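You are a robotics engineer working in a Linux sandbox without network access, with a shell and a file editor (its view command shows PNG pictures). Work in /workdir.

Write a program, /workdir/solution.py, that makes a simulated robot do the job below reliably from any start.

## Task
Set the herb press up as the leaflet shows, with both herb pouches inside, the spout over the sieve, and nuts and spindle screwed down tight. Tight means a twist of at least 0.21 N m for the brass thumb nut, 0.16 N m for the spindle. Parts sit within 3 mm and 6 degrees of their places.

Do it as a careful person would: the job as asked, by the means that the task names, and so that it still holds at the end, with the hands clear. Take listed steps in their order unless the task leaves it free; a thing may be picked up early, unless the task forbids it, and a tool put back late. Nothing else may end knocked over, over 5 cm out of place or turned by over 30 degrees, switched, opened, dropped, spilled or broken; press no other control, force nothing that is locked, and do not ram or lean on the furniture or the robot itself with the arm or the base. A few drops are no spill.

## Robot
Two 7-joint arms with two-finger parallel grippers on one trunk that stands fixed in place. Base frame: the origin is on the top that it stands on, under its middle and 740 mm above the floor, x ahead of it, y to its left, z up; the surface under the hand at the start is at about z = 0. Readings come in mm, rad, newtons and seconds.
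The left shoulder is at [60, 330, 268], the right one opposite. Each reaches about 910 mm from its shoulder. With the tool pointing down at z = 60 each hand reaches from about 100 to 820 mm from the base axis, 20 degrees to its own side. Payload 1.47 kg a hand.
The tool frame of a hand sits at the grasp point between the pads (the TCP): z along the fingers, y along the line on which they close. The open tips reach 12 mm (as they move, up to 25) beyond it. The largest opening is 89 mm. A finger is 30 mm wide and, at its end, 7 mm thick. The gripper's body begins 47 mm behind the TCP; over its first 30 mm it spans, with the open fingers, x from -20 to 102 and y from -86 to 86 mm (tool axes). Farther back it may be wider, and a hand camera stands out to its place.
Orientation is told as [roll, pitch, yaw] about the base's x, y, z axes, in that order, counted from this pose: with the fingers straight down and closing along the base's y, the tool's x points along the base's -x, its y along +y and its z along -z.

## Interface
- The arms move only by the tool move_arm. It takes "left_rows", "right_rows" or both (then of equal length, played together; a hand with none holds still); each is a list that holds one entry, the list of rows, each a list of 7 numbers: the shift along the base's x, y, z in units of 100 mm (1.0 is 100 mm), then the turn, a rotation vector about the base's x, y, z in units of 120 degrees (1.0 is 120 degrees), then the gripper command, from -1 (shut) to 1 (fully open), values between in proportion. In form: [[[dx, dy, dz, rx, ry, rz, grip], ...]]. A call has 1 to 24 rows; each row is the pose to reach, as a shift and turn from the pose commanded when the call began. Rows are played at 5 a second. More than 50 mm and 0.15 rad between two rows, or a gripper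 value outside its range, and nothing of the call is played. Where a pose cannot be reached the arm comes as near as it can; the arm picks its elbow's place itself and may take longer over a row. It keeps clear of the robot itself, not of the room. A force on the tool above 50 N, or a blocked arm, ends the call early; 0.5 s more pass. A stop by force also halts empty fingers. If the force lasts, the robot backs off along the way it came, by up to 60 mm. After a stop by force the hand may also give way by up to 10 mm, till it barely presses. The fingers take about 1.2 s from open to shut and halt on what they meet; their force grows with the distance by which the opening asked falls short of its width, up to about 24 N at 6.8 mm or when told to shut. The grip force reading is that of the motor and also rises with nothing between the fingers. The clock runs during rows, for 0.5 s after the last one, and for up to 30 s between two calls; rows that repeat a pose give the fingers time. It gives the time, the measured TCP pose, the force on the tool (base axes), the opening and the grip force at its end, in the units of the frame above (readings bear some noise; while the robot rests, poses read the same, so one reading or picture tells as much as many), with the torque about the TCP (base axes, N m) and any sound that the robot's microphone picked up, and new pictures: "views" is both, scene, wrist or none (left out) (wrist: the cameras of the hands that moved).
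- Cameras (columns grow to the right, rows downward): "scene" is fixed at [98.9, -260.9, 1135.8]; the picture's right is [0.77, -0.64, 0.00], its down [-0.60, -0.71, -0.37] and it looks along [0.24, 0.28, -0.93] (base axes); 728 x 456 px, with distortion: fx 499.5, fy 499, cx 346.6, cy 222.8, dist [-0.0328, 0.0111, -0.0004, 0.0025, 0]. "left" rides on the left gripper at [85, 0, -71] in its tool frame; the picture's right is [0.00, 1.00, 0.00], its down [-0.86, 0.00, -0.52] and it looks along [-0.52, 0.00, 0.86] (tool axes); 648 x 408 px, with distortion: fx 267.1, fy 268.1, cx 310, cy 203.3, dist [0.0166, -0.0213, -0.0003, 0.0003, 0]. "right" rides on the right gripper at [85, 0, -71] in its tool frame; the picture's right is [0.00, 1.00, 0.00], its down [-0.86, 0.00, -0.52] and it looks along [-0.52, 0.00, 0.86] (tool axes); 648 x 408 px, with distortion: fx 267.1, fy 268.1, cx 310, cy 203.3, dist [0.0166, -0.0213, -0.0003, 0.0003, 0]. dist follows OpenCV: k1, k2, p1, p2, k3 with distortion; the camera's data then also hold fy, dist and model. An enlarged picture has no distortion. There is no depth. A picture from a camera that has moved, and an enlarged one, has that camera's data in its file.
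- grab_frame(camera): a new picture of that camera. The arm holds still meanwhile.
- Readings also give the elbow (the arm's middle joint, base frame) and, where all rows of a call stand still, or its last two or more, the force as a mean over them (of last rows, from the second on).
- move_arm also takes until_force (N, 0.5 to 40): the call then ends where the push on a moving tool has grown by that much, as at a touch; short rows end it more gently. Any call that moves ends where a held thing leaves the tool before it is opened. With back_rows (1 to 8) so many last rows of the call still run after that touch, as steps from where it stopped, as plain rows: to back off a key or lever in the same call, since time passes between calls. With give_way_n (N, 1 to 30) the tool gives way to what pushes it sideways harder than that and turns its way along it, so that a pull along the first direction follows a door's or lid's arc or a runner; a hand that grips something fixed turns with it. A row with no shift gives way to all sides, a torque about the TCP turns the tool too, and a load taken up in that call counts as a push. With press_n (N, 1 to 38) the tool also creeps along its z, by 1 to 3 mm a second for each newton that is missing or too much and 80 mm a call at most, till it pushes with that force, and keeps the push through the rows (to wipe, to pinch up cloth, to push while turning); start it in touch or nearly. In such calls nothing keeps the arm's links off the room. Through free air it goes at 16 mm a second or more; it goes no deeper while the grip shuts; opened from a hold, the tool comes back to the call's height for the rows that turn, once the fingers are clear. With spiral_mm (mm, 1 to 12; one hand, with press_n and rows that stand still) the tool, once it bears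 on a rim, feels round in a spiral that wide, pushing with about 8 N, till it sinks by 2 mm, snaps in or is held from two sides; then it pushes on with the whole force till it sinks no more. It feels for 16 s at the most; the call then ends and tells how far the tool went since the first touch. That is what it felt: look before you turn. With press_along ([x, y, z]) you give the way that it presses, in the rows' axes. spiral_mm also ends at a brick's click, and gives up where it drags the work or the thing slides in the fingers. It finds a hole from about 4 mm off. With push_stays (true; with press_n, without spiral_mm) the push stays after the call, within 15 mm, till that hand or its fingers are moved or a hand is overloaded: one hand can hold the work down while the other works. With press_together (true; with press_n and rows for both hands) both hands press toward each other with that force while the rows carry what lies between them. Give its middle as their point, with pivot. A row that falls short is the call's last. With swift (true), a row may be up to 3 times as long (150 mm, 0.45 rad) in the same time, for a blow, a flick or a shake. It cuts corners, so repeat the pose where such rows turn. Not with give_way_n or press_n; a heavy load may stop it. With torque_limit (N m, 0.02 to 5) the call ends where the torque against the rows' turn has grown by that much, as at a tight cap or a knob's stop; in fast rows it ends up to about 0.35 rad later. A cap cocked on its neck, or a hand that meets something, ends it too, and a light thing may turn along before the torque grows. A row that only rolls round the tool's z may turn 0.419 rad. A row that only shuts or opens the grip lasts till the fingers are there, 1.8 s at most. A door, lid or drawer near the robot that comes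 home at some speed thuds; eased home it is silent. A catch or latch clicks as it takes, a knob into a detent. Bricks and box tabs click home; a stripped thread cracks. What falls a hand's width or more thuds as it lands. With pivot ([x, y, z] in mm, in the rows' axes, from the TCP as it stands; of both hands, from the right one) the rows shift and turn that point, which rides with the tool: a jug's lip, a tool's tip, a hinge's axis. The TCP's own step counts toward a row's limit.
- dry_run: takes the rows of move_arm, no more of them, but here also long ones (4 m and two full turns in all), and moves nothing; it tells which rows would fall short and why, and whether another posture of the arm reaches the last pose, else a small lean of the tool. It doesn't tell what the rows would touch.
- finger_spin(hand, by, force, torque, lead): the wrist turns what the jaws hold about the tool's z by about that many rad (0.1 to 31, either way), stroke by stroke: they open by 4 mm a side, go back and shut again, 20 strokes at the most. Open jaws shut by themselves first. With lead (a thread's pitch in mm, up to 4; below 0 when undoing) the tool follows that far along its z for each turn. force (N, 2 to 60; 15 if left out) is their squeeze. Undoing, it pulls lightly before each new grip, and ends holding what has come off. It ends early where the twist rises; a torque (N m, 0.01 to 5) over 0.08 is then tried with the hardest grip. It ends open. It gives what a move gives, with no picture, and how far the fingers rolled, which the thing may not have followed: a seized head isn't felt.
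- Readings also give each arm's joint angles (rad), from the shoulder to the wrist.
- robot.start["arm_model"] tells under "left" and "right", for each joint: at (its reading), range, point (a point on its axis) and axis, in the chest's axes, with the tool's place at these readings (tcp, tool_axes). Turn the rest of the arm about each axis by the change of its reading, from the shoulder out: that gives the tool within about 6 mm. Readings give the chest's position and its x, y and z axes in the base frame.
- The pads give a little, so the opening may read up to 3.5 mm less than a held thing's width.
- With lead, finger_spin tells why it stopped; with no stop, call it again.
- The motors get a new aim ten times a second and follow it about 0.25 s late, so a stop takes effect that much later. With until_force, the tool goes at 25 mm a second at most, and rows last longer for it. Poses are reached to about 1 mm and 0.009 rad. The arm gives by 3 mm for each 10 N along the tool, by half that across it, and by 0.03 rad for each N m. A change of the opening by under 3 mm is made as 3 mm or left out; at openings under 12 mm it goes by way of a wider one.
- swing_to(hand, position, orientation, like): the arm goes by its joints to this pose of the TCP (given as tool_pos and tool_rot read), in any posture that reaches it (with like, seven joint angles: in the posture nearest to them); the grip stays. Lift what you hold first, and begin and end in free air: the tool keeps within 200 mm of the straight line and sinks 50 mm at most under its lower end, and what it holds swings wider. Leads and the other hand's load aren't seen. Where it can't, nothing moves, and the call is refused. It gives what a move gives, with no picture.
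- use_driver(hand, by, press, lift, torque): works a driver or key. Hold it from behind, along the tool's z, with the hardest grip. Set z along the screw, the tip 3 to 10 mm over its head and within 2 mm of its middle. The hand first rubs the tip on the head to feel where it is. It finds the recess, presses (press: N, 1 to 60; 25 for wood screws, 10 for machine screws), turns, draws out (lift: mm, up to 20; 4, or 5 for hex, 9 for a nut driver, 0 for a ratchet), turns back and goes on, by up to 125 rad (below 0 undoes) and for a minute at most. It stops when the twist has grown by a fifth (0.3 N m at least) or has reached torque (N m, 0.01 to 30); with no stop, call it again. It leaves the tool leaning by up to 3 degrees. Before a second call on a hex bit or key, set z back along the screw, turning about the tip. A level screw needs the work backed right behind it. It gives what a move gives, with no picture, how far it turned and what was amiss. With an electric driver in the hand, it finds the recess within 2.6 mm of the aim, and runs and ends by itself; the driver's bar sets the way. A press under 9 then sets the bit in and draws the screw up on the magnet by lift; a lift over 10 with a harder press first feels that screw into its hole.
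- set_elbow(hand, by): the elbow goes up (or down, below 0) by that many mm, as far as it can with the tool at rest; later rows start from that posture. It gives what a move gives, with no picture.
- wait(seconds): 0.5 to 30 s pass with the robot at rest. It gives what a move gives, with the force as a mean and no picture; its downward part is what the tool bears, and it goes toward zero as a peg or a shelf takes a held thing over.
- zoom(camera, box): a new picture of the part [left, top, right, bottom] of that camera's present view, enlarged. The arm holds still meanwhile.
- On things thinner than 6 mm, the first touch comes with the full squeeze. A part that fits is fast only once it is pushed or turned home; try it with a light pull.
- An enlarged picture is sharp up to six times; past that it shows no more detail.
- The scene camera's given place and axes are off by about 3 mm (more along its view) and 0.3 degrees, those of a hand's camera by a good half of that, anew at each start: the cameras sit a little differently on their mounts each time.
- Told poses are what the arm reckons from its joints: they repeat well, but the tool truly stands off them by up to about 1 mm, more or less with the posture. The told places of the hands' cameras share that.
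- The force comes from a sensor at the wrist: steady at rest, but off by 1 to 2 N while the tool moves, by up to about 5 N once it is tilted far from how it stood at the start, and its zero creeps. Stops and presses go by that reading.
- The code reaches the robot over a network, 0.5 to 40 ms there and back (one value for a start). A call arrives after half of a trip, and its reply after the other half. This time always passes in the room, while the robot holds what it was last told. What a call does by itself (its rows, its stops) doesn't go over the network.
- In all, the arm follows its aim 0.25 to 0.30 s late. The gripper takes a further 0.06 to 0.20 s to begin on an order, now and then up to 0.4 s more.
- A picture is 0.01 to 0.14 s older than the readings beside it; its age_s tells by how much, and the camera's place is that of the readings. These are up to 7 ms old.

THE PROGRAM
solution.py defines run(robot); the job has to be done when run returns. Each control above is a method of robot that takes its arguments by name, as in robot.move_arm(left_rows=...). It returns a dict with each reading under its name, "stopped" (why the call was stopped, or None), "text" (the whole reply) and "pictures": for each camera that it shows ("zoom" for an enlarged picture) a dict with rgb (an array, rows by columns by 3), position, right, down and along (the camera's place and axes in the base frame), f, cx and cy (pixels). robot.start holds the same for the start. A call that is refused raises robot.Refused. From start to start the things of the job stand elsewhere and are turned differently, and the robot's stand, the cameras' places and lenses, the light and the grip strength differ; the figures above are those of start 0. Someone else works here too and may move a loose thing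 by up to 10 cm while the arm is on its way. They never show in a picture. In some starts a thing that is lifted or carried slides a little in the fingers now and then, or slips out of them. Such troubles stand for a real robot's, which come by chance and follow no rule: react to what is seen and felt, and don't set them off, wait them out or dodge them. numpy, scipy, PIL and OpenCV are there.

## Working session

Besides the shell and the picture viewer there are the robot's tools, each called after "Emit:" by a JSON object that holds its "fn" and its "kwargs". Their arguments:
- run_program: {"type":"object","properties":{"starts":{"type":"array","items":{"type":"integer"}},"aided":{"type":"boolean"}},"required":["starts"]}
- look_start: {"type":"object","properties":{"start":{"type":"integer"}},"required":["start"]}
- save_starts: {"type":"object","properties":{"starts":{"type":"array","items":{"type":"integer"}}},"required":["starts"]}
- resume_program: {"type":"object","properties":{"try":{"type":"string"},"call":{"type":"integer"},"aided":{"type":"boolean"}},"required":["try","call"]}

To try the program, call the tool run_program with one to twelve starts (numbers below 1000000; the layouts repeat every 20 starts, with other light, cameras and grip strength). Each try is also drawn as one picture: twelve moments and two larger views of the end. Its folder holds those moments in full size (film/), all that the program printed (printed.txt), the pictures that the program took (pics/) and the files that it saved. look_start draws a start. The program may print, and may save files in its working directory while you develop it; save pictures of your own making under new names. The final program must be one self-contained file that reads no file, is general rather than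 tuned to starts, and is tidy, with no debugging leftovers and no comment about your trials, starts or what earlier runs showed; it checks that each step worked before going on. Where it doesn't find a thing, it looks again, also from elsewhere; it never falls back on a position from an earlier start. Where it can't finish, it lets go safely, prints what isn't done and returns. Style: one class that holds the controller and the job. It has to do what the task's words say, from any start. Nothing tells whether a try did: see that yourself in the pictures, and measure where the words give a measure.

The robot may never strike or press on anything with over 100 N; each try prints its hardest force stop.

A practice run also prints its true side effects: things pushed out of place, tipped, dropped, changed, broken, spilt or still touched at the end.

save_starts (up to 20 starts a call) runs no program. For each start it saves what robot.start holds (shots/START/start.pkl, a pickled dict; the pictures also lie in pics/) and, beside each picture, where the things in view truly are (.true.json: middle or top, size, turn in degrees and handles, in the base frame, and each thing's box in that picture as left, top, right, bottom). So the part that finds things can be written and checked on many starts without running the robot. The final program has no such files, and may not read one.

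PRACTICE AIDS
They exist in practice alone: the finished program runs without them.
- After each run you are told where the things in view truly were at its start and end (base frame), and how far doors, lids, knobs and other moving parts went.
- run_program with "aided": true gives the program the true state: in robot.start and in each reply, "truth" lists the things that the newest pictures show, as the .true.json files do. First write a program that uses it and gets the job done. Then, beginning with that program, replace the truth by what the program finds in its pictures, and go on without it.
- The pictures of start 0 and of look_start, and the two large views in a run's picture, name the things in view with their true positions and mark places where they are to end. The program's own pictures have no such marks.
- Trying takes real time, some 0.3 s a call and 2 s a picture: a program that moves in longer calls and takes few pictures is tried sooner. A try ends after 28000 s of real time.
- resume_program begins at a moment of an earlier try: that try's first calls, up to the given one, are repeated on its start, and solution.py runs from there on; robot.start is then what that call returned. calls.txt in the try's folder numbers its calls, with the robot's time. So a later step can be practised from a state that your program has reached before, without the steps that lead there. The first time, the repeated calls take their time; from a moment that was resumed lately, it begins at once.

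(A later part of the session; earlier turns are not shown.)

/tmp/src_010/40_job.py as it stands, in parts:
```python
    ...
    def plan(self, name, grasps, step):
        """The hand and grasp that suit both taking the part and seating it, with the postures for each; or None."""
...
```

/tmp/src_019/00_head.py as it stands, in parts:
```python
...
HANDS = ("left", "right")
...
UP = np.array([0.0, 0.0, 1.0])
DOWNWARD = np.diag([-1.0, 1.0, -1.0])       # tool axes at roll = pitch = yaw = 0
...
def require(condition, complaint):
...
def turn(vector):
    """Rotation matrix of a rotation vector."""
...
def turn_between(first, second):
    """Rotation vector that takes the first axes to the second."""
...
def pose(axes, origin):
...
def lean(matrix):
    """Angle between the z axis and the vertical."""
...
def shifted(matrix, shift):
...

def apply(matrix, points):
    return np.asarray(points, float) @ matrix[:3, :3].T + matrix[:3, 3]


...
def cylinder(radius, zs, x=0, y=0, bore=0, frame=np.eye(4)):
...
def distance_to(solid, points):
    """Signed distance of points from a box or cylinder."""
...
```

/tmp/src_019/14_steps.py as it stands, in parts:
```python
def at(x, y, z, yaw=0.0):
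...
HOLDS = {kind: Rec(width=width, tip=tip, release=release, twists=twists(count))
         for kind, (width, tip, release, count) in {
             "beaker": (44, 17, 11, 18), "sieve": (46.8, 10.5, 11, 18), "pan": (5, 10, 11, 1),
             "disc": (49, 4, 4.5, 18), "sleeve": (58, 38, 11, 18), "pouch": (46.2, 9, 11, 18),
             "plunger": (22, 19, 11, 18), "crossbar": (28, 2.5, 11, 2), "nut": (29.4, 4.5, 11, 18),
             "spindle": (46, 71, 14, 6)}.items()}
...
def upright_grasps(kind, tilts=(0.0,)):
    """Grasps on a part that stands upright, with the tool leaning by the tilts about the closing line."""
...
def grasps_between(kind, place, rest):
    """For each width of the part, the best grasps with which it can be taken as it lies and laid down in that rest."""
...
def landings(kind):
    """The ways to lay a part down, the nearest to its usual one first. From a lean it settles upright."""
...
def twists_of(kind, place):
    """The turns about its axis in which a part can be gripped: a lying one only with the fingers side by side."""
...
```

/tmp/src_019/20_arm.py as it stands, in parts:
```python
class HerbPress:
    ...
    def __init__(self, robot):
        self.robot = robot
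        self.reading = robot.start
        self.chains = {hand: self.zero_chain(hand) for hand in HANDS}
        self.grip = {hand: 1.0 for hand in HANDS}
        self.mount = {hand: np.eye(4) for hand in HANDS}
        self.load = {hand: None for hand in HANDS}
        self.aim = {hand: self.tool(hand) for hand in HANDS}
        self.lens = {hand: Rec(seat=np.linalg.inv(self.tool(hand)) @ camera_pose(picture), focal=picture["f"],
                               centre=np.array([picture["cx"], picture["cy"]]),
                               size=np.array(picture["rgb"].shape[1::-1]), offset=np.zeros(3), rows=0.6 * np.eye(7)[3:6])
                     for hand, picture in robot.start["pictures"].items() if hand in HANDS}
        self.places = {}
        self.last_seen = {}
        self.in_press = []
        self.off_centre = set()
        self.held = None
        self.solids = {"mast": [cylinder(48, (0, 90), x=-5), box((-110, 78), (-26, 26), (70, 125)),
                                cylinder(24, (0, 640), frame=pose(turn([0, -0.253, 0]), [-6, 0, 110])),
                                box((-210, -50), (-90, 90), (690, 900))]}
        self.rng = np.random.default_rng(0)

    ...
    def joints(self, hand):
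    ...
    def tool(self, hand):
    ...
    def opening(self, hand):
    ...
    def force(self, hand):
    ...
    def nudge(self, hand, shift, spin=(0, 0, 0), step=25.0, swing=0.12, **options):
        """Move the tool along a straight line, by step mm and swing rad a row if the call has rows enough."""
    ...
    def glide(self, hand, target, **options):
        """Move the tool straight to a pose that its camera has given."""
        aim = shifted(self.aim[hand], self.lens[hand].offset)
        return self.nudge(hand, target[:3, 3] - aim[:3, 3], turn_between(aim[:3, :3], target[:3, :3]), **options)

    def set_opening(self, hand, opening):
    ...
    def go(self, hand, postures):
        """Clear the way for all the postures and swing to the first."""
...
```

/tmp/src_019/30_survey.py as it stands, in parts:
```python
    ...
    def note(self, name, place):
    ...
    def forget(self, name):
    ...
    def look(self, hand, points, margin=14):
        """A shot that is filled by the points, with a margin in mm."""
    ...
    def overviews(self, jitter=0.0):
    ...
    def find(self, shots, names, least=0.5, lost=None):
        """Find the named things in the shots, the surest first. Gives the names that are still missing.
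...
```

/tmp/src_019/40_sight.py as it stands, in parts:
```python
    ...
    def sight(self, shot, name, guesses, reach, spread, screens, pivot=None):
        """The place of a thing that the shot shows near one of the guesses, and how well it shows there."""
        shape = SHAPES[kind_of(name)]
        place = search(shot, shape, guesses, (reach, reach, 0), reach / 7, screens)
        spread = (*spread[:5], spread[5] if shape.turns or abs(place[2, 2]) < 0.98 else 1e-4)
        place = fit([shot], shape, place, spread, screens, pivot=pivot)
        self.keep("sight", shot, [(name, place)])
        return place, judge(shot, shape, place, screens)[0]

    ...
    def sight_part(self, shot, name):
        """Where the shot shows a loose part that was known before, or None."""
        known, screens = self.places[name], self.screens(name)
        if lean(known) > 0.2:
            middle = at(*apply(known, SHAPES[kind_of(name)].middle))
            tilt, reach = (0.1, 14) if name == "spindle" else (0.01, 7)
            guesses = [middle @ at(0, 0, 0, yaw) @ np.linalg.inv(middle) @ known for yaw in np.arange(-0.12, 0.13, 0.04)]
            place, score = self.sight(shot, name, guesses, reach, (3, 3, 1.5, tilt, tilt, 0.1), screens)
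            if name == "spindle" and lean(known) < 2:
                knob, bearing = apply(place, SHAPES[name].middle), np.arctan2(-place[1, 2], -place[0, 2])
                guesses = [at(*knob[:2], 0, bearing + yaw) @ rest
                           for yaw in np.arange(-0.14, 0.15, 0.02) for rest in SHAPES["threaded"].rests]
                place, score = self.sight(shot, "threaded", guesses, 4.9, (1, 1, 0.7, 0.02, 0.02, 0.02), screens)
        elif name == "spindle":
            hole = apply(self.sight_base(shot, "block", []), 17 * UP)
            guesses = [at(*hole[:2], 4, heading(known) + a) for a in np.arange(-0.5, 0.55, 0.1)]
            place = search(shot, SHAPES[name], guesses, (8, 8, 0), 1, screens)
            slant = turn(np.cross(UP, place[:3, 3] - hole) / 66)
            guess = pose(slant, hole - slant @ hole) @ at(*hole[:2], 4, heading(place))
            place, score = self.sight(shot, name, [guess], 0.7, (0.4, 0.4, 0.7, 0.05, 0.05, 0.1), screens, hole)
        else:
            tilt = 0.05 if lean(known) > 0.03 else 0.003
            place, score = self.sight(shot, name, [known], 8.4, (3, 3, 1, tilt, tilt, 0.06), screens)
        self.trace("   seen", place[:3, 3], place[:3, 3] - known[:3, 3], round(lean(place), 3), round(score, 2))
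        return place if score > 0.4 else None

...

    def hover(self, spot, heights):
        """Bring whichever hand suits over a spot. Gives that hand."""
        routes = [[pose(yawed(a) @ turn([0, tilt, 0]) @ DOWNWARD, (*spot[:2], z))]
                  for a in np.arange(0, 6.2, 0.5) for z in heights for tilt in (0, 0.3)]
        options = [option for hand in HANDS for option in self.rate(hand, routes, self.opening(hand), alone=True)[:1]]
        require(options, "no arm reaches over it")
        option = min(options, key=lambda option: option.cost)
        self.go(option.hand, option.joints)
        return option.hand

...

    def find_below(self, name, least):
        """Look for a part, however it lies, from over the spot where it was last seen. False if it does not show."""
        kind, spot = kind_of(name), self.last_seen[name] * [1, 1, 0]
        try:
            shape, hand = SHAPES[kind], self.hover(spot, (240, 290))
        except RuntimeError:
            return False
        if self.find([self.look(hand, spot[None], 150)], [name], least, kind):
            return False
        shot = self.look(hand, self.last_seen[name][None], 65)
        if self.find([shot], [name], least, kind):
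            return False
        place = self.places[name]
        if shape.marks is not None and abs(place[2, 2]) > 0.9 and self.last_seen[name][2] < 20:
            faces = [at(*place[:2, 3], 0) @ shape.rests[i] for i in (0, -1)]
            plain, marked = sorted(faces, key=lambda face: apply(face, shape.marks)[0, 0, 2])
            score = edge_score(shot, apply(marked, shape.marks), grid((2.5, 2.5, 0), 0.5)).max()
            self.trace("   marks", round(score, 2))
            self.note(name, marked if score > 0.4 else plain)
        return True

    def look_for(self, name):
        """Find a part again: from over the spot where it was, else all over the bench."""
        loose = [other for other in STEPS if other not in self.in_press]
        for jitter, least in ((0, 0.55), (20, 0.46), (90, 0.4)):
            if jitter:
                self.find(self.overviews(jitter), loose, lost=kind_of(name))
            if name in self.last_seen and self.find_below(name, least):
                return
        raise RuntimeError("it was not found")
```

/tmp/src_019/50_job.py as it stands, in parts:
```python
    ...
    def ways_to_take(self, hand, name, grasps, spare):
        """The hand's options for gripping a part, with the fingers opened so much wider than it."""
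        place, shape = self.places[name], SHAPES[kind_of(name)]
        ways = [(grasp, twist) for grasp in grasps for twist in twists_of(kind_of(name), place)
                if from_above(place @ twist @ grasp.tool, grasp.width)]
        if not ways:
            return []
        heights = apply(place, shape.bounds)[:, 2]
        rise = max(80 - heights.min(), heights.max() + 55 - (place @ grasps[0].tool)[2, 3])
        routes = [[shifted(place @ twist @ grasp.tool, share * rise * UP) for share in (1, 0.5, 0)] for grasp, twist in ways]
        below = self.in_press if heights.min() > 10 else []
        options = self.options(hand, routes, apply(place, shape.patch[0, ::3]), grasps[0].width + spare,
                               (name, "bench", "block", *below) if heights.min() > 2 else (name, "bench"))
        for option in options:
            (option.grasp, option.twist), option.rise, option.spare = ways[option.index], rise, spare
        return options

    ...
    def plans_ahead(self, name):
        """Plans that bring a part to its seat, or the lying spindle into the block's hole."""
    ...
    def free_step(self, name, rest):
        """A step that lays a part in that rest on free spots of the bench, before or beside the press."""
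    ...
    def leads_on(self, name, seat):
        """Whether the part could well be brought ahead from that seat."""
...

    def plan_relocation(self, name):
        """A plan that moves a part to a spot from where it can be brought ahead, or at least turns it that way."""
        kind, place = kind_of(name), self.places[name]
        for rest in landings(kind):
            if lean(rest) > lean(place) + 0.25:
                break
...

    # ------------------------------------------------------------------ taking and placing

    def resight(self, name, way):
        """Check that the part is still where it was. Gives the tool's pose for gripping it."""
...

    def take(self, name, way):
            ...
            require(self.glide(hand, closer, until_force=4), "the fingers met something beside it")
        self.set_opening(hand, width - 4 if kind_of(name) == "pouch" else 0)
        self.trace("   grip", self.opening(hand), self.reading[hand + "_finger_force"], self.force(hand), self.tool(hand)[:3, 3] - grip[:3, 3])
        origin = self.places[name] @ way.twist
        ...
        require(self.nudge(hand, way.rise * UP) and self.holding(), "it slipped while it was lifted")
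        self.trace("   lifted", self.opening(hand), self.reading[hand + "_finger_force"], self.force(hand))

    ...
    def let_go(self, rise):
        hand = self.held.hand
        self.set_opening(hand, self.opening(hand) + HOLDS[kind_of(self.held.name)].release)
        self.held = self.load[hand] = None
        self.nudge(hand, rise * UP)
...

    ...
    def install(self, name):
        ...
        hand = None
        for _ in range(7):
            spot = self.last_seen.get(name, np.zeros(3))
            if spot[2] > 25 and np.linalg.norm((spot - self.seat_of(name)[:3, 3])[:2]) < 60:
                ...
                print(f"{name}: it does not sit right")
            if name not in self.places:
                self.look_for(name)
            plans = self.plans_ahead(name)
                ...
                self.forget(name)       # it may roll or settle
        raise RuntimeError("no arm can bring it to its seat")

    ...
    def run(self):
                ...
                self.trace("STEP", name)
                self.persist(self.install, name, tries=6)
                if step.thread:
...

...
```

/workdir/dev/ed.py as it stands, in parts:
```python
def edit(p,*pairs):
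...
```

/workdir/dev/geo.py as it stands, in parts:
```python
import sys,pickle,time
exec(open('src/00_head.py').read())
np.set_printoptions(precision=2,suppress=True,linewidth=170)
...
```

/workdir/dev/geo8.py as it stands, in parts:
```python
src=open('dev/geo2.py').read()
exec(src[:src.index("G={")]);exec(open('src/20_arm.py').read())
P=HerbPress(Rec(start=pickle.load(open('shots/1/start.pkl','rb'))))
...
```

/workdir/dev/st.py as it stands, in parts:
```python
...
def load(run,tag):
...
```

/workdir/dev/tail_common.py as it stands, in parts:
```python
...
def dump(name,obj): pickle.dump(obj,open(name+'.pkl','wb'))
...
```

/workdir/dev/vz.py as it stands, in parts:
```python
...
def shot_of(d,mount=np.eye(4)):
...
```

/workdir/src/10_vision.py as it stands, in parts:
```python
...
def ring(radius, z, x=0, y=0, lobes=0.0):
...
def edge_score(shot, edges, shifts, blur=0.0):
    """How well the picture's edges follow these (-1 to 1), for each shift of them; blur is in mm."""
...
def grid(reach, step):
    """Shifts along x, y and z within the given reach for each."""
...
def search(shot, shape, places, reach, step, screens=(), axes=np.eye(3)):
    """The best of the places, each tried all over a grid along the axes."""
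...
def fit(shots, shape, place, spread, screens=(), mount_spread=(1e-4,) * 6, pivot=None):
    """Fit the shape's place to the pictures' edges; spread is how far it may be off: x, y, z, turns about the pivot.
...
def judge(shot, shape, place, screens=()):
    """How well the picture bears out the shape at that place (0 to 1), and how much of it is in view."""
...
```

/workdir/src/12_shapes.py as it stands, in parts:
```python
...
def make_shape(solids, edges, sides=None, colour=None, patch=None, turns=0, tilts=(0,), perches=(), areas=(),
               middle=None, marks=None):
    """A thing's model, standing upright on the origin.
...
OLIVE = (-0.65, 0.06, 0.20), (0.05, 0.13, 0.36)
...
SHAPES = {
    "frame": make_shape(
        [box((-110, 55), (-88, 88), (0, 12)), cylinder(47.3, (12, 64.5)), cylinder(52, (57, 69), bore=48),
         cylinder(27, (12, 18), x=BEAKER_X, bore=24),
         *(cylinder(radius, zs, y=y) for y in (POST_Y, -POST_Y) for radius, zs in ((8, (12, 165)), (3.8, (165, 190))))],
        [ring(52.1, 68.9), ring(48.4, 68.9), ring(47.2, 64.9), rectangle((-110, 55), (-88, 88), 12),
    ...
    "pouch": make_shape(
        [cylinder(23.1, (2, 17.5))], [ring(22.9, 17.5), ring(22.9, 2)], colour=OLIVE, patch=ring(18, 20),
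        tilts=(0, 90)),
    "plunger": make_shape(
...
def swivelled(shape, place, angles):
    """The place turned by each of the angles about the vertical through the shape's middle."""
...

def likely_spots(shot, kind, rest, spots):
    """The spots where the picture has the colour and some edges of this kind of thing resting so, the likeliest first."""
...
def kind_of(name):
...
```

```bash
cd /workdir; grep -A6 "^332    alternative" runs/019_start2/log.txt | cut -c1-150; grep -B4 -A6 "^363    alternative" runs/019_start*/log.txt | cut -c1-170;  grep -B1 -A6 "^994    alternative" runs/019_start*/log.txt | cut -c1-170; grep -B1 "^429    alternative\|^445    alternative\|^338    alternative" runs/019_start*/log.txt | grep shot; python dev/multi.py 019_start2:47 019_start2:39 019_start10:42 019_start10:46 cols=2 w=800
```

```text
332    alternative 0.45 0.62 [ 1.35  4.9  -4.62]
332    load [-5.38  0.21  4.58] [-0.09 -6.2   0.01] 0.62
332    frame [ 0.15  0.02 -0.03] 0.77
338    down [-0.25  0.14  0.  ] [-0.23  0.34  0.27] [-0.5  0.5 -0.6] 45.6
341    let go 56.8 [-1.1  0.6 -0.6]
341   [shot 48 ]
341    frame [-0.17  0.09  0.22] 0.83
runs/019_start9/log.txt-354    seen [416.56  27.57   0.26] [ 0.48 -0.15 -0.02] 0.0 0.68
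runs/019_start9/log.txt-356    grip 45.5 12.8 [0.6 0.2 0.4] [-0.68  0.48  1.56]
runs/019_start9/log.txt-358    lifted 45.5 12.5 [ 0.5 -0.1 -0.2]
runs/019_start9/log.txt-363   [shot 50 ]
runs/019_start9/log.txt:363    alternative 0.48 0.69 [-1.39  3.16 -3.12]
runs/019_start9/log.txt-363    load [-4.38  0.09  3.42] [-0.27 -3.52 -0.01] 0.69
runs/019_start9/log.txt-363    frame [ 0.25 -0.59 -0.05] 0.77
runs/019_start9/log.txt-368    down [-0.49 -0.07  0.  ] [-0.4   0.31  0.44] [0.8 0.  0.1] 45.5
runs/019_start9/log.txt-371    let go 56.5 [0.4 0.3 0. ]
runs/019_start9/log.txt-371   [shot 51 ]
runs/019_start9/log.txt-371    frame [-0.1   0.2  -0.04] 0.84
runs/019_start2/log.txt-994   [shot 104 ]
runs/019_start2/log.txt:994    alternative 0.48 0.62 [ -1.57 -10.99   4.94]
runs/019_start2/log.txt-994    load [-13.9   -0.08   7.01] [-0.85 -8.4  -0.17] 0.62
runs/019_start2/log.txt-994    block [-0.04  0.08 -0.16] 0.84
runs/019_start2/log.txt-997   call move_arm stopped in row 24 (right hand): the force on the tool changed by as much as was asked; the commanded pose now lies on the row'
runs/019_start2/log.txt-1002    down [0. 0. 0.] [0.2  0.02 0.36] [-0.8  0.1 -0.2] 52.0
runs/019_start2/log.txt-1005    let go 65.7 [-0.5  0.1 -0.5]
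runs/019_start2/log.txt-1005 take spindle right 58 67 frame [-0.05 -0.07  0.    2.29  0.    0.92 -2.51] [ 0.68 -0.16  0.    2.01 -0.    1.3  -2.47]
runs/019_start5/log.txt-445   [shot 81 ]
runs/019_start8/log.txt-429   [shot 60 ]
runs/019_start9/log.txt-338   [shot 46 ]
```

View /workdir/dev/a.png

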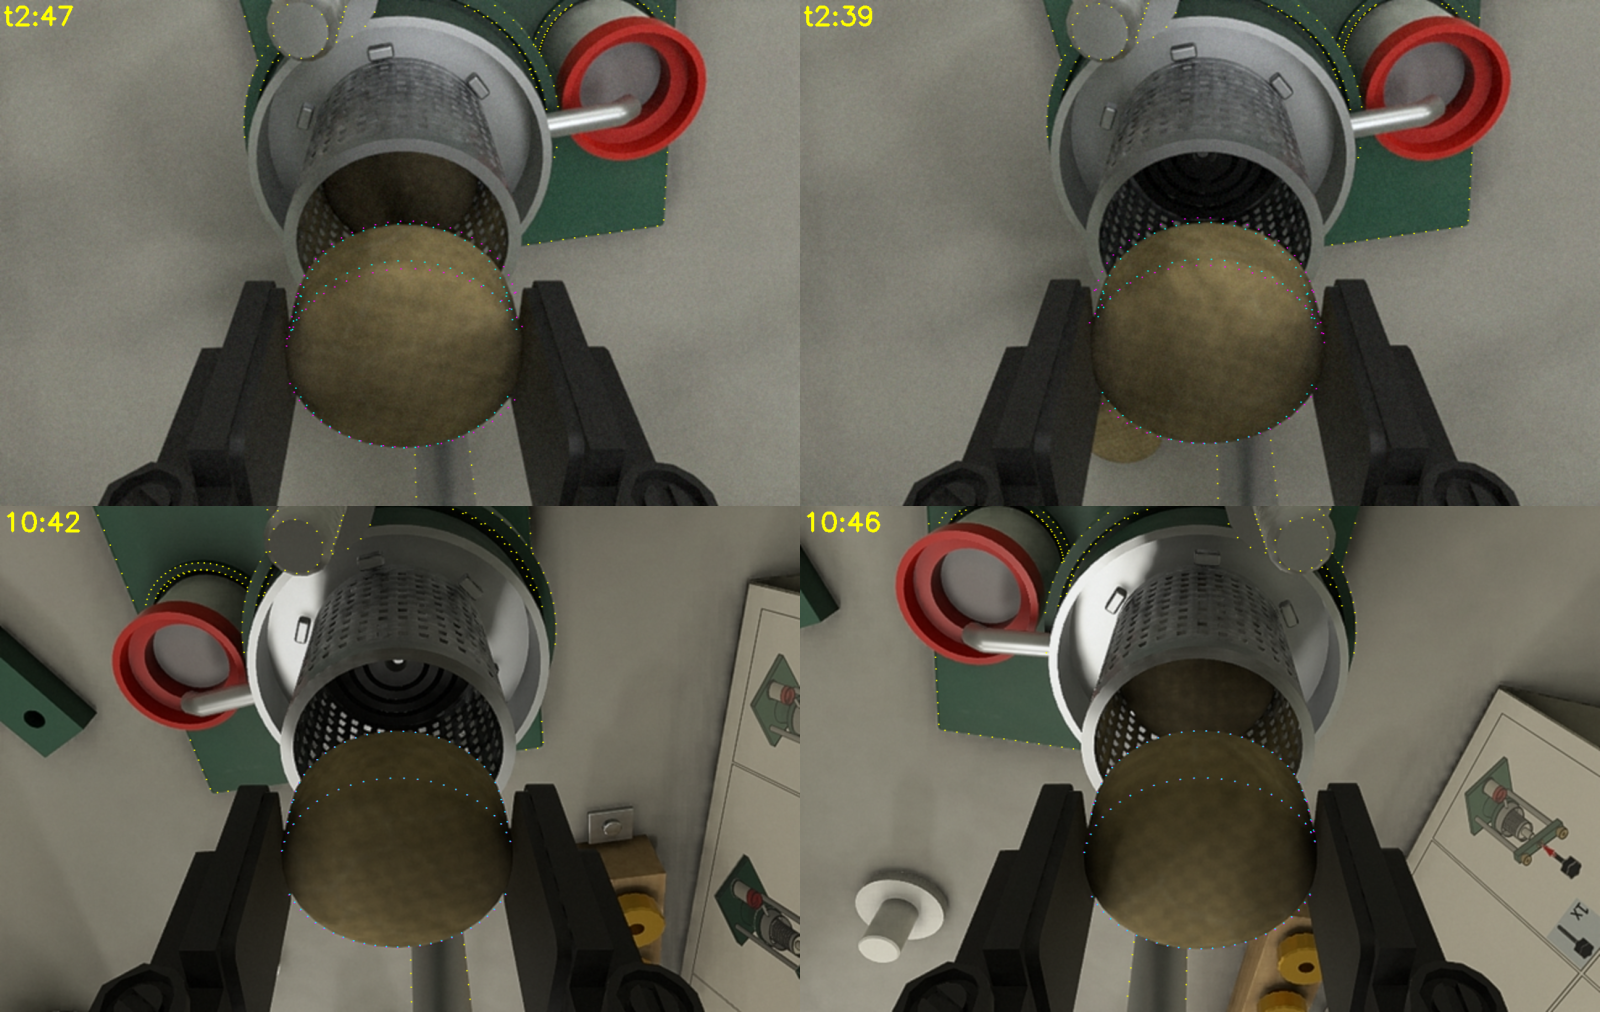

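```bash
cd /workdir; cat > dev/an30.py <<'E'
exec(open('/workdir/dev/vz.py').read())
import os
if not os.path.exists('dev/pouch.pkl'):
    out=[]
    for run in sorted(glob.glob('/workdir/runs/019_*')):
        K=pickle.load(open(run+'/kept.pkl','rb'))
        out+=[dict(d,run=run[-2:],i=i) for i,d in enumerate(K) if any(kind_of(m)=='pouch' for m,p in d['items'])]; del K
    pickle.dump(out,open('dev/pouch.pkl','wb'))
D=pickle.load(open('dev/pouch.pkl','rb')); print(len(D))
H=[(d,shot_of(d,d['mount'])) for d in D if d['held']]; B=[(d,shot_of(d,d['mount'])) for d in D if not d['held']]
base=SHAPES['pouch']
for r1,z1,r2,z2,rs in eval(sys.argv[1]):
    sh=make_shape([cylinder(rs,(z2,z1))],[ring(r1,z1),ring(r2,z2)])
    off=[];sc=[];dz=[];sb=[]
    for d,s in H:
        p0=d['tool']@d['held']['place']; p=fit([s],sh,search(s,sh,[p0],(2.1,0,2.1),.3,axes=d['tool'][:3,:3]),(3,3,3,.01,.01,1e-4))
        off.append(((p-p0)[:3,3])@d['tool'][:3,:3]); sc.append(judge(s,sh,p)[0])
    for d,s in B[::2]:
        p0=d['items'][0][1]; p=fit([s],sh,search(s,sh,[shifted(p0,-p0[2,3]*UP)],(2.1,2.1,0),.3),(3,3,3,.003,.003,1e-4)); dz.append(p[2,3]); sb.append(judge(s,sh,p)[0])
    print(r1,z1,r2,z2,rs,'hand',np.median(off,0),np.std(off,0),round(np.mean(sc),3),round(min(sc),2),'bench z',round(np.median(dz),2),round(np.std(dz),2),round(np.mean(sb),3))
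E
python dev/an30.py "[(22.9,17.5,22.9,2,23.1),(22.6,18,22.6,2,22.9),(22.3,18.5,22.3,1.5,22.8),(22.6,17.5,22.6,2.5,22.9),(22.6,18.5,22.6,2,22.9),(22.3,18,22.3,2,22.9),(22,19,22,1,22.9),(22.6,18,22.2,2,22.9),(22.3,18.5,22.6,2.5,22.9)]"
```

```text
75
22.9 17.5 22.9 2 23.1 hand [-2.32  0.02  1.67] [0.45 0.13 0.35] 0.58 0.45 bench z 0.71 0.49 0.708
22.6 18 22.6 2 22.9 hand [-1.93 -0.05  1.64] [0.46 0.2  0.35] 0.593 0.5 bench z 1.05 0.92 0.687
22.3 18.5 22.3 1.5 22.8 hand [-2.27  0.01  2.22] [0.53 0.14 0.42] 0.595 0.54 bench z 0.64 1.03 0.649
22.6 17.5 22.6 2.5 22.9 hand [-0.95 -0.    0.51] [0.46 0.1  0.31] 0.588 0.5 bench z 1.44 0.73 0.703
22.6 18.5 22.6 2 22.9 hand [-2.33 -0.01  2.41] [0.67 0.19 0.99] 0.575 0.48 bench z 1.19 0.93 0.69
22.3 18 22.3 2 22.9 hand [-1.43 -0.01  1.1 ] [0.52 0.11 0.33] 0.602 0.51 bench z 0.57 0.83 0.633
22 19 22 1 22.9 hand [-1.22 -0.01  1.61] [0.7  0.2  0.44] 0.615 0.51 bench z 1.4 0.72 0.629
22.6 18 22.2 2 22.9 hand [-2.08  0.05  1.66] [0.79 0.18 0.73] 0.543 0.42 bench z 1.75 0.78 0.743
22.3 18.5 22.6 2.5 22.9 hand [-1.57 -0.01  1.69] [0.51 0.12 0.31] 0.632 0.56 bench z 0.43 0.68 0.653
```

```bash
cd /workdir; python dev/an30.py "[(22.3,17.5,22.6,2.5,22.9),(22.3,18,22.6,3,22.9),(22.0,18.5,22.6,2.5,22.9),(22,18,22.6,2.5,22.9),(22.3,18,22.9,3,23),(22.0,18.5,22.9,3,23),(22.3,18,22.5,2.5,22.9),(22.4,17.8,22.7,2.8,23),(21.7,19,22.6,2.5,23)]"
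```

```text
75
22.3 17.5 22.6 2.5 22.9 hand [-0.72  0.    0.14] [0.5  0.11 0.31] 0.63 0.55 bench z 1.7 0.8 0.665
22.3 18 22.6 3 22.9 hand [-0.76  0.    0.65] [0.49 0.11 0.31] 0.631 0.55 bench z 1.39 0.8 0.668
22.0 18.5 22.6 2.5 22.9 hand [-1.37 -0.01  1.28] [0.48 0.09 0.26] 0.633 0.57 bench z 0.99 0.53 0.635
22 18 22.6 2.5 22.9 hand [-0.94 -0.03  0.53] [0.48 0.09 0.27] 0.648 0.58 bench z 1.86 0.74 0.641
22.3 18 22.9 3 23 hand [-1.51 -0.04  1.2 ] [0.48 0.09 0.31] 0.647 0.56 bench z 0.88 0.44 0.666
22.0 18.5 22.9 3 23 hand [-1.61 -0.02  1.43] [0.48 0.09 0.29] 0.637 0.57 bench z 0.87 0.48 0.642
22.3 18 22.5 2.5 22.9 hand [-0.94  0.01  0.84] [0.48 0.1  0.3 ] 0.63 0.56 bench z 1.21 0.71 0.66
22.4 17.8 22.7 2.8 23 hand [-1.12 -0.02  0.84] [0.57 0.11 0.42] 0.625 0.51 bench z 1.21 0.65 0.685
21.7 19 22.6 2.5 23 hand [-1.65 -0.02  1.69] [0.46 0.09 0.36] 0.632 0.54 bench z 1.14 0.43 0.599
```

```bash
cd /workdir; cat > /tmp/e2.py <<'E'
exec(open('/workdir/dev/ed.py').read())
edit('src/12_shapes.py',
("""        [cylinder(23.1, (2, 17.5))], [ring(22.9, 17.5), ring(22.9, 2)], colour=OLIVE, patch=ring(18, 20),
        tilts=(0, 90)),""","""        [cylinder(22.9, (3, 18))], [ring(22.3, 18), ring(22.6, 3)], colour=OLIVE, patch=ring(18, 20), tilts=(0, 90)),"""),
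("def likely_spots(",'''def turned_over(shape, place):
    return place @ pose(np.diag([1.0, -1.0, -1.0]), 2 * shape.middle * UP)


def likely_spots('''))
edit('src/20_arm.py',
("""        self.off_centre = set()
""","""        self.off_centre = set()
        self.blocked = []
"""),
('''        """Move the tool straight to a pose that its camera has given."""
        aim = shifted(self.aim[hand], self.lens[hand].offset)
        return self.nudge(hand, target[:3, 3] - aim[:3, 3], turn_between(aim[:3, :3], target[:3, :3]), **options)
''','''        """Move the tool straight to a pose that its camera has given. False if it does not get there."""
        aim = shifted(self.aim[hand], self.lens[hand].offset)
        return (self.nudge(hand, target[:3, 3] - aim[:3, 3], turn_between(aim[:3, :3], target[:3, :3]), **options)
                and np.linalg.norm((self.tool(hand) - target)[:3, 3]) < 5)
'''))
edit('src/40_sight.py',
("""        shape = SHAPES[kind_of(name)]
        place = search(shot, shape, guesses, (reach, reach, 0), reach / 7, screens)
""","""        shape = SHAPES[kind_of(name)]
        if name == "pan":       # only its small lugs and spout tell how it is turned
            guesses = [guess @ at(0, 0, 0, a) for guess in guesses for a in np.arange(-0.14, 0.15, 0.02)]
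        place = search(shot, shape, guesses, (reach, reach, 0), reach / 7, screens)
"""),
("""            middle = at(*apply(known, SHAPES[kind_of(name)].middle))
            tilt, reach = (0.1, 14) if name == "spindle" else (0.01, 7)
            guesses = [middle @ at(0, 0, 0, yaw) @ np.linalg.inv(middle) @ known for yaw in np.arange(-0.12, 0.13, 0.04)]
""","""            tilt, reach = (0.1, 14) if name == "spindle" else (0.01, 7)
            guesses = swivelled(SHAPES[kind_of(name)], known, np.arange(-0.12, 0.13, 0.03))
"""),
(("    def hover(self, spot, heights):","        options = [option for hand in HANDS"),'''    def hover(self, spot, heights):
        """Bring whichever hand suits to where its camera sees a spot from above. Gives that hand."""
        routes = [[at(*spot[:2], z, a) @ pose(turn([0, tilt, 0]) @ DOWNWARD, (back * (spot[2] - z), 0, 0))]
                  for a in np.arange(0, 6.2, 0.5) for z in heights for tilt, back in ((0, 0), (0.3, 0), (0, 0.3))]
'''),
(("    def find_below(",None),'''    def find_below(self, name, least):
        """Look for a part, however it lies, from over the spot where it was last seen. False if it does not show."""
        kind, spot, before = kind_of(name), self.last_seen[name] * [1, 1, 0], self.places.get(name)
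        try:
            shape, hand = SHAPES[kind], self.hover(spot, (240, 290))
        except RuntimeError:
            return before is not None
        wide = self.look(hand, spot[None], 150)
        if self.find([wide], [name], least, kind):
            return False
        close = self.look(hand, self.last_seen[name][None], 65)
        if self.find([wide, close], [name], least, kind):
            return False
        place = self.places[name]
        if shape.marks is not None and abs(place[2, 2]) > 0.9 and self.last_seen[name][2] < 20:
            faces = [at(*place[:2, 3], 0) @ shape.rests[i] for i in (0, -1)]
            plain, marked = sorted(faces, key=lambda face: apply(face, shape.marks)[0, 0, 2])
            score = edge_score(close, apply(marked, shape.marks), grid((2.5, 2.5, 0), 0.5)).max()
            self.trace("   marks", round(score, 2))
            self.note(name, marked if score > 0.4 else plain)
        elif kind == "disc" and before is not None and place[:3, 2] @ before[:3, 2] < 0:
            self.note(name, turned_over(shape, place))      # on its edge, its outline does not tell the faces apart
        return True

    def look_for(self, name):
        """Find a part again: from over the spot where it was, else all over the bench."""
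        loose = [other for other in STEPS if other not in self.in_press]
        for jitter, least in ((0, 0.55), (20, 0.46), (90, 0.4)):
            if jitter:
                self.find(self.overviews(jitter), loose, lost=kind_of(name))
            if name in self.last_seen and self.find_below(name, least):
                return
        raise RuntimeError(f"the {name} was not found")
'''))
edit('src/50_job.py',
("""        below = self.in_press if heights.min() > 10 else []
        options = self.options(hand, routes, apply(place, shape.patch[0, ::3]), grasps[0].width + spare,
                               (name, "bench", "block", *below) if heights.min() > 2 else (name, "bench"))
        for option in options:
            (option.grasp, option.twist), option.rise, option.spare = ways[option.index], rise, spare
""","""        perched = distance_to(self.solids["block"][0], self.last_seen[name] * [1, 1, 0] + UP) < 0
        below = ["block"] if perched else self.in_press if heights.min() > 10 else []
        options = self.options(hand, routes, apply(place, shape.patch[0, ::3]), grasps[0].width + spare,
                               (name, "bench", *below))
        for option in options:
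            (option.grasp, option.twist), option.rise, option.spare = ways[option.index], rise, spare
            if any(way.hand == hand and alike(way.route[-1], option.route[-1]) for way in self.blocked):
                option.cost, option.gap = option.cost + 12, 1
"""),
(("    def plan_relocation(","    # ------------------------------------------------------------------ taking"),'''    def plan_relocation(self, name, room):
        """A plan that moves a part to a spot from where it can be brought ahead, or at least turns it that way."""
        kind, place = kind_of(name), self.places[name]
        for rest in landings(kind):
            if lean(rest) > lean(place) + 0.25:
                break
            step, usual = self.free_step(name, rest), rest is SHAPES[kind].rests[0]
            families = (grasps_between(kind, place, rest) if lean(place) > 0.2
                        else [upright_grasps(kind, (0, 0.15, -0.15, 0.3, -0.3, 0.5, -0.5, 0.7, -0.7))])
            for spare in (16, 8):
                plans = [plan for plan in self.plans(name, families, step, spare) if plan[0].gap > room]
                for _ in range(8):
                    if plans and (not usual or self.leads_on(name, plans[0][1].seat)):
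                        return plans[0]
                    plans = [plan for plan in plans if plan[1].seat is not plans[0][1].seat]
        return None

    def next_move(self, name):
        """Which part to move, and how: this one ahead or to a better spot, else a close neighbour out of its way."""
        ahead = self.plans_ahead(name)[:1]
        if ahead and ahead[0][0].gap > 8:
            return name, *ahead[0]
        outline = apply(self.places[name], SHAPES[kind_of(name)].bounds)
        gaps = {other: min(distance_to(solid, outline).min() for solid in self.solids[other])
                for other in STEPS if other in self.places and other not in self.in_press}
        for part in [name] + sorted((other for other in gaps if other != name and gaps[other] < 45), key=gaps.get):
            if plan := self.plan_relocation(part, 5):
                return part, *plan
        plans = [plan for plan in (*ahead, self.plan_relocation(name, 0)) if plan]
        require(plans, "no arm can take it")
        return name, *max(plans, key=lambda plan: plan[0].gap)

'''),
(("    def resight(","        self.set_opening(hand, width - 4"),'''    def resight(self, name, way, within=np.inf):
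        """Note anew a part that is to be taken. False unless it shows within so many mm of where it was."""
        known, spot = self.places[name], (way.twist @ way.grasp.tool)[:3, 3]
        place = self.sight_part(self.look(way.hand, apply(known, SHAPES[kind_of(name)].bounds), 20), name)
        if place is None or np.linalg.norm(apply(place, spot) - apply(known, spot)) > within:
            return False
        self.note(name, place)
        way.twist = min(twists_of(kind_of(name), place), key=lambda twist: np.linalg.norm(
            turn_between(way.route[0][:3, :3], (place @ twist @ way.grasp.tool)[:3, :3])))
        return True

    def reach_round(self, name, way):
        """Bring the open fingers down round a part. If it then seems to have moved, go up and look again."""
        hand = way.hand
        for last in (False, True):
            if not self.resight(name, way):
                self.forget(name)
                raise RuntimeError("it is no longer where it was")
            grip = self.places[name] @ way.twist @ way.grasp.tool
            self.glide(hand, shifted(grip, way.rise * UP))
            if not self.glide(hand, grip, until_force=5):
                self.blocked.append(way)
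                raise RuntimeError("the fingers do not get down round it")
            if self.resight(name, way, 3.5) or last:
                break
            self.glide(hand, shifted(grip, way.rise * UP))
        closer = self.places[name] @ way.twist @ way.grasp.tool
        if np.linalg.norm((closer - grip)[:3, 3]) > 1.5:
            self.glide(hand, closer, until_force=4)

    def take(self, name, way):
        """From over a part: look at it from close by, grip it and lift it."""
        hand, width = way.hand, way.grasp.width
        self.set_opening(hand, width + way.spare)
        self.reach_round(name, way)
'''),
("""self.force(hand), self.tool(hand)[:3, 3] - grip[:3, 3])""","""self.force(hand))"""),
("""        hand = self.held.hand
        self.set_opening(hand, self.opening(hand) + HOLDS[kind_of(self.held.name)].release)
""","""        hand, kind, opening = self.held.hand, kind_of(self.held.name), self.opening(self.held.hand)
        for extra in (1.5, HOLDS[kind].release) if kind == "pouch" else (HOLDS[kind].release,):     # it is to fall straight
            self.set_opening(hand, opening + extra)
"""),
(("            if name not in self.places:\n                self.look_for(name)","        raise RuntimeError(\"no arm can bring it"),'''            for part in STEPS:
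                if part not in self.places and (part == name or part in self.last_seen):
                    self.look_for(part)
            part, take, put = self.next_move(name)
            hand = take.hand if part == name else None
            self.trace("take", part, take.hand, round(take.gap), round(put.gap), put.step.base, take.joints[0], put.joints[0])
            self.go(take.hand, np.vstack([take.joints, put.joints]))
            self.take(part, take)
            self.put(put)
            if lean(put.seat) > 0.2:
                self.look_for(part)     # it may have rolled or settled
'''),
("        for _ in range(7):\n            spot","        for _ in range(9):\n            spot"),
("tries=6)","tries=8)"))
edit('src/00_head.py',
("def apply(matrix, points):",'''def alike(first, second):
    """Whether two poses are nearly the same."""
    return np.linalg.norm((first - second)[:3, 3]) < 15 and np.linalg.norm(turn_between(first[:3, :3], second[:3, :3])) < 0.45


def apply(matrix, points):'''))
E
python /tmp/e2.py; ./build.sh t_job; grep -n "def install" -A26 src/50_job.py
```

```text
292:    def install(self, name):
293-        """Put a part in its place, by way of the block's hole or a better spot if need be."""
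294-        self.recover()
295-        hand = None
296-        for _ in range(9):
297-            spot = self.last_seen.get(name, np.zeros(3))
298-            if spot[2] > 25 and np.linalg.norm((spot - self.seat_of(name)[:3, 3])[:2]) < 60:
299-                if self.sits(hand or self.hover_seat(name), name):
300-                    return self.in_press.append(name)
301-                print(f"{name}: it does not sit right")
302-            for part in STEPS:
303-                if part not in self.places and (part == name or part in self.last_seen):
304-                    self.look_for(part)
305-            part, take, put = self.next_move(name)
306-            hand = take.hand if part == name else None
307-            self.trace("take", part, take.hand, round(take.gap), round(put.gap), put.step.base, take.joints[0], put.joints[0])
308-            self.go(take.hand, np.vstack([take.joints, put.joints]))
309-            self.take(part, take)
310-            self.put(put)
311-            if lean(put.seat) > 0.2:
312-                self.look_for(part)     # it may have rolled or settled
313-        raise RuntimeError("no arm can bring it to its seat")
314-
315-    def reach_thread(self, name):
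316-        """Bring open fingers round a part on its thread. Gives the hand, and how high the part stands over its seat."""
317-        hold, grasp = HOLDS[kind_of(name)], upright_grasps(kind_of(name))[0].tool
318-        routes = [[shifted(self.places[name] @ twist @ grasp, lift * UP) for lift in (50, 0)] for twist in hold.twists]
```

```bash
cd /workdir && ls && wc -l src/*.py && cat dev/t_plan.py && cat dev/t_job.py dev/tail_common.py && cat build.sh
```

```text
build.sh
dev
pics
runs
shots
solution.py
src
start0
  147 src/00_head.py
  223 src/10_vision.py
  198 src/12_shapes.py
  142 src/14_steps.py
  330 src/20_arm.py
  157 src/30_survey.py
  159 src/40_sight.py
  401 src/50_job.py
 1757 total
# offline: is there a plan for every part in every layout?
import sys,pickle,time; sys.path.insert(0,'/workdir'); sys.path.insert(0,'/workdir/dev')
from solution import *
from data import truth
class R: pass
def setup(n):
    r=R(); r.start=pickle.load(open(f'/workdir/shots/{n}/start.pkl','rb')); self=HerbPress(r); cnt={}
    self.trace=lambda *a:None
    for t in truth(n):
        k=t['kind']; c=t['c']; name=k
        if k in('pouch','nut'): cnt[k]=cnt.get(k,0)+1; name=f'{k} {cnt[k]}'
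        if k=='spindle':
            if t['tilt']<20: P=at(c[0],c[1],4)
            else:
                a=SPY(t); P=at(c[0]-35*np.cos(a),c[1]-35*np.sin(a),0,a)@SHAPES["spindle"].rests[0]
        elif k=='crossbar': P=at(c[0],c[1],0,t['yaw']+np.pi/2)
        elif k=='leaflet': P=at(c[0]-96,c[1],0,t['yaw']+np.pi/2)
        else: P=at(c[0],c[1],30 if k=='nut' else 0,t['yaw'])
        self.note(name,P)
    F=self.places['frame']; self.solids['room']=placed(F,ROOM); self.note('block',F@at(89.5,-290,0))
    if 'leaflet' not in self.places: self.note('leaflet',F@at(145,-270,0))
    # a robot that only swings
    def call(name,**a):
        assert name=='swing_to'; h=a['hand']; self.reading=dict(self.reading); self.reading[h+'_joint angles']=a['like']; self.reading[h+'_tool_pos']=a['position']; self.reading[h+'_tool_rot']=a['orientation']; self.swings+=1
        return {'stopped':None}
    self.call=call; self.swings=0; self.carry=lambda h,j:None
    return self
SPY=lambda t:t['yaw']+np.pi/2
def tour(self):
    out=[]; S=self.solids; F=self.places['frame']; self.snap=lambda *a:1
    self.solids={'mast':S['mast'],'room':[box((-2000, 2000), (480, 1200), (0, 2000))]}
    if not self.overview('right',-230,False): out.append('!!view0')
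    self.solids.update(room=S['room'],frame=S['frame'])
    for i,(h,y,near) in enumerate((('right',-230,True),('left',F[1,3]+270,False),('left',F[1,3]+270,True))):
        if not self.overview(h,y,near): out.append(f'!!view{i+1}')
    self.solids.update(leaflet=S['leaflet'],block=S['block'])
    for hand in HANDS:
        routes = [[F @ pose(yawed(a) @ DOWNWARD, (-15, 0, 250))] for a in np.arange(0, 6.2, 0.8)]
        joints=self.rate(hand, routes, self.opening(hand), alone=True)[0].joints[0].copy()
        for roll in np.array([2.1, 0, -2.1]) * np.copysign(1, self.joints(hand)[6]):
            joints[6] = roll
            try: self.go(hand, joints[None])
            except RuntimeError as e: out.append(f'!!calib {e}')
    self.solids=S; return out
def walk(self,name,take,put):
    h=take.hand; self.go(h,np.vstack([take.joints,put.joints])); self.reading=dict(self.reading); self.reading[h+'_grip_width']=take.grasp.width
    self.forget(name); self.load[h]=placed(np.linalg.inv(take.grasp.tool),SHAPES[kind_of(name)].solids)
    try: self.travel(h,put.joints[0])
    finally:
        self.load[h]=None; self.note(name,self.places.get(put.step.base,np.eye(4))@put.seat)
        self.reading[h+'_grip_width']=take.grasp.width+11
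        j=self.solve(h,shifted(put.route[-1],(min(put.step.depth,15)+45)*UP)[None],put.joints[-1:])[0][0]; self.reading[h+'_joint angles']=j
if __name__=='__main__':
  for n in map(int,sys.argv[1:]):
    self=setup(n); out=[]; t0=time.time()
    out+=tour(self)
    for name in STEPS:
        if name not in self.places: out.append(name+' ?'); continue
        for _ in range(4):
            plans=self.plans_ahead(name); was=self.last_seen[name][:2].round()
            plan = plans[0] if plans and plans[0][0].gap > 8 else self.plan_relocation(name) or next(iter(plans), None)
            if not plan: out.append(f'{name} NONE {was}'); break
            t,p=plan; txt=f'{t.hand[0]}{t.gap:.0f}/{p.gap:.0f}'
            if p.step.base is None: out.append(f'[MOVE {name} {was} {txt} tilt {np.pi-lean(t.route[0]):.2f} w{t.grasp.width:.0f}+{t.spare} to {p.seat[:2,3].round()}]')
            elif p.step is INTO_HOLE: out.append(f'STAND {txt} {np.pi-lean(t.route[0]):.1f}')
            elif t.gap<15: out.append(f'{name} {txt}')
            try: walk(self,name,t,p)
            except RuntimeError as e: out.append(f'!!{name}: {e}'); self.note(name,self.places.get(p.step.base,np.eye(4))@p.seat)
            if p.step is STEPS[name]: break
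        self.note(name,self.places['frame']@STEPS[name].seat); self.in_press.append(name)
    print(n,round(time.time()-t0),'s',self.swings,'swings',' '.join(out),flush=True)
def probe(self,hand,name):
    """turn in small steps and read the twist"""
    self.set_opening(hand,0); self.call('wait',seconds=0.5); out=[(self.opening(hand),self.reading[hand+'_moment'][2])]; z0=self.reading[hand+'_moment'][2]
    for k in range(8):
        self.play(hand,[((0,0,0),(0,0,-0.012))]*3); out.append(round(self.reading[hand+'_moment'][2],3))
        if abs(self.reading[hand+'_moment'][2])>0.32: break
    self.trace('   probe',out,self.force(hand))
HerbPress.probe=probe
_install=HerbPress.install
def install(self,name):
    save_state(self,name); return _install(self,name)
HerbPress.install=install
_tighten=HerbPress.tighten
def tighten(self,name):
    save_state(self,'tighten '+name); return _tighten(self,name)
HerbPress.tighten=tighten
def run(robot):
    self=HerbPress(robot)
    try: self.run()
    except Exception as e: print(traceback.format_exc()[-500:])
    dump('kept',KEPT); print('real',round(time.time()-T0))


# ---- dev only
import time, pickle, json, traceback
np.set_printoptions(precision=2, suppress=True, linewidth=200)
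T0=time.time()
def dump(name,obj): pickle.dump(obj,open(name+'.pkl','wb'))
KEPT=[]; LOG=[]
def _trace(self,*a):
    a=list(a)
    if a and isinstance(a[-1],dict): a[-1]=str(a[-1].get('stopped'))[:160]
    LOG.append(f"{self.reading['t']:.0f} "+' '.join(str(x) for x in a))
    open('log.txt','a').write(LOG[-1]+'\n')
def _keep(self,tag,shot,what):
    if tag=='snap':
        shot.index=len(KEPT)
        KEPT.append(dict(pic=what,tool=shot.tool,w=self.opening(shot.hand),hand=shot.hand,mount=self.mount[shot.hand].copy(),items=[],t=self.reading['t'],places=dict(self.places),held=self.held and dict(vars(self.held),place=self.held.place.copy())))
        _trace(self,'  [shot',shot.index,']')
    else:
        KEPT[shot.index]['items']+=what; KEPT[shot.index]['mount']=np.linalg.inv(shot.told)@shot.camera
HerbPress.trace=_trace; HerbPress.keep=_keep
def save_state(self,tag):
    import os
    if not os.path.exists('state_'+tag+'.pkl'): dump('state_'+tag,dict({k:v for k,v in vars(self).items() if k!='robot'},reading={k:v for k,v in self.reading.items() if k!='pictures'}))
def resumed(robot):
    import glob
    for f in sorted(glob.glob('/workdir/runs/*/state_*.pkl'),reverse=True):
        S=pickle.load(open(f,'rb'))
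        if 'reading' in S and abs(S['reading']['t']-robot.start['t'])<0.3 and np.allclose(S['reading']['left_tool_pos']+S['reading']['right_tool_pos'],robot.start['left_tool_pos']+robot.start['right_tool_pos'],atol=0.6):
            self=HerbPress.__new__(HerbPress); vars(self).update(S); self.robot=robot; self.reading=robot.start
            for n,P in list(self.places.items()): self.note(n,P)
            print('resumed',f); return self
    raise SystemExit('no state')
def truly(self,*words):
    r=self.call('grab_frame',camera='scene')
    return [(t['name'],t['centre'],t.get('tilt'),t.get('yaw')) for t in r.get('truth',[]) if any(w in t['name'] for w in words)]
#!/bin/bash
cd /workdir; cat src/*.py dev/tail_common.py dev/$1.py > solution.py; python -c "import solution"
python dev/lint.py solution.py
```

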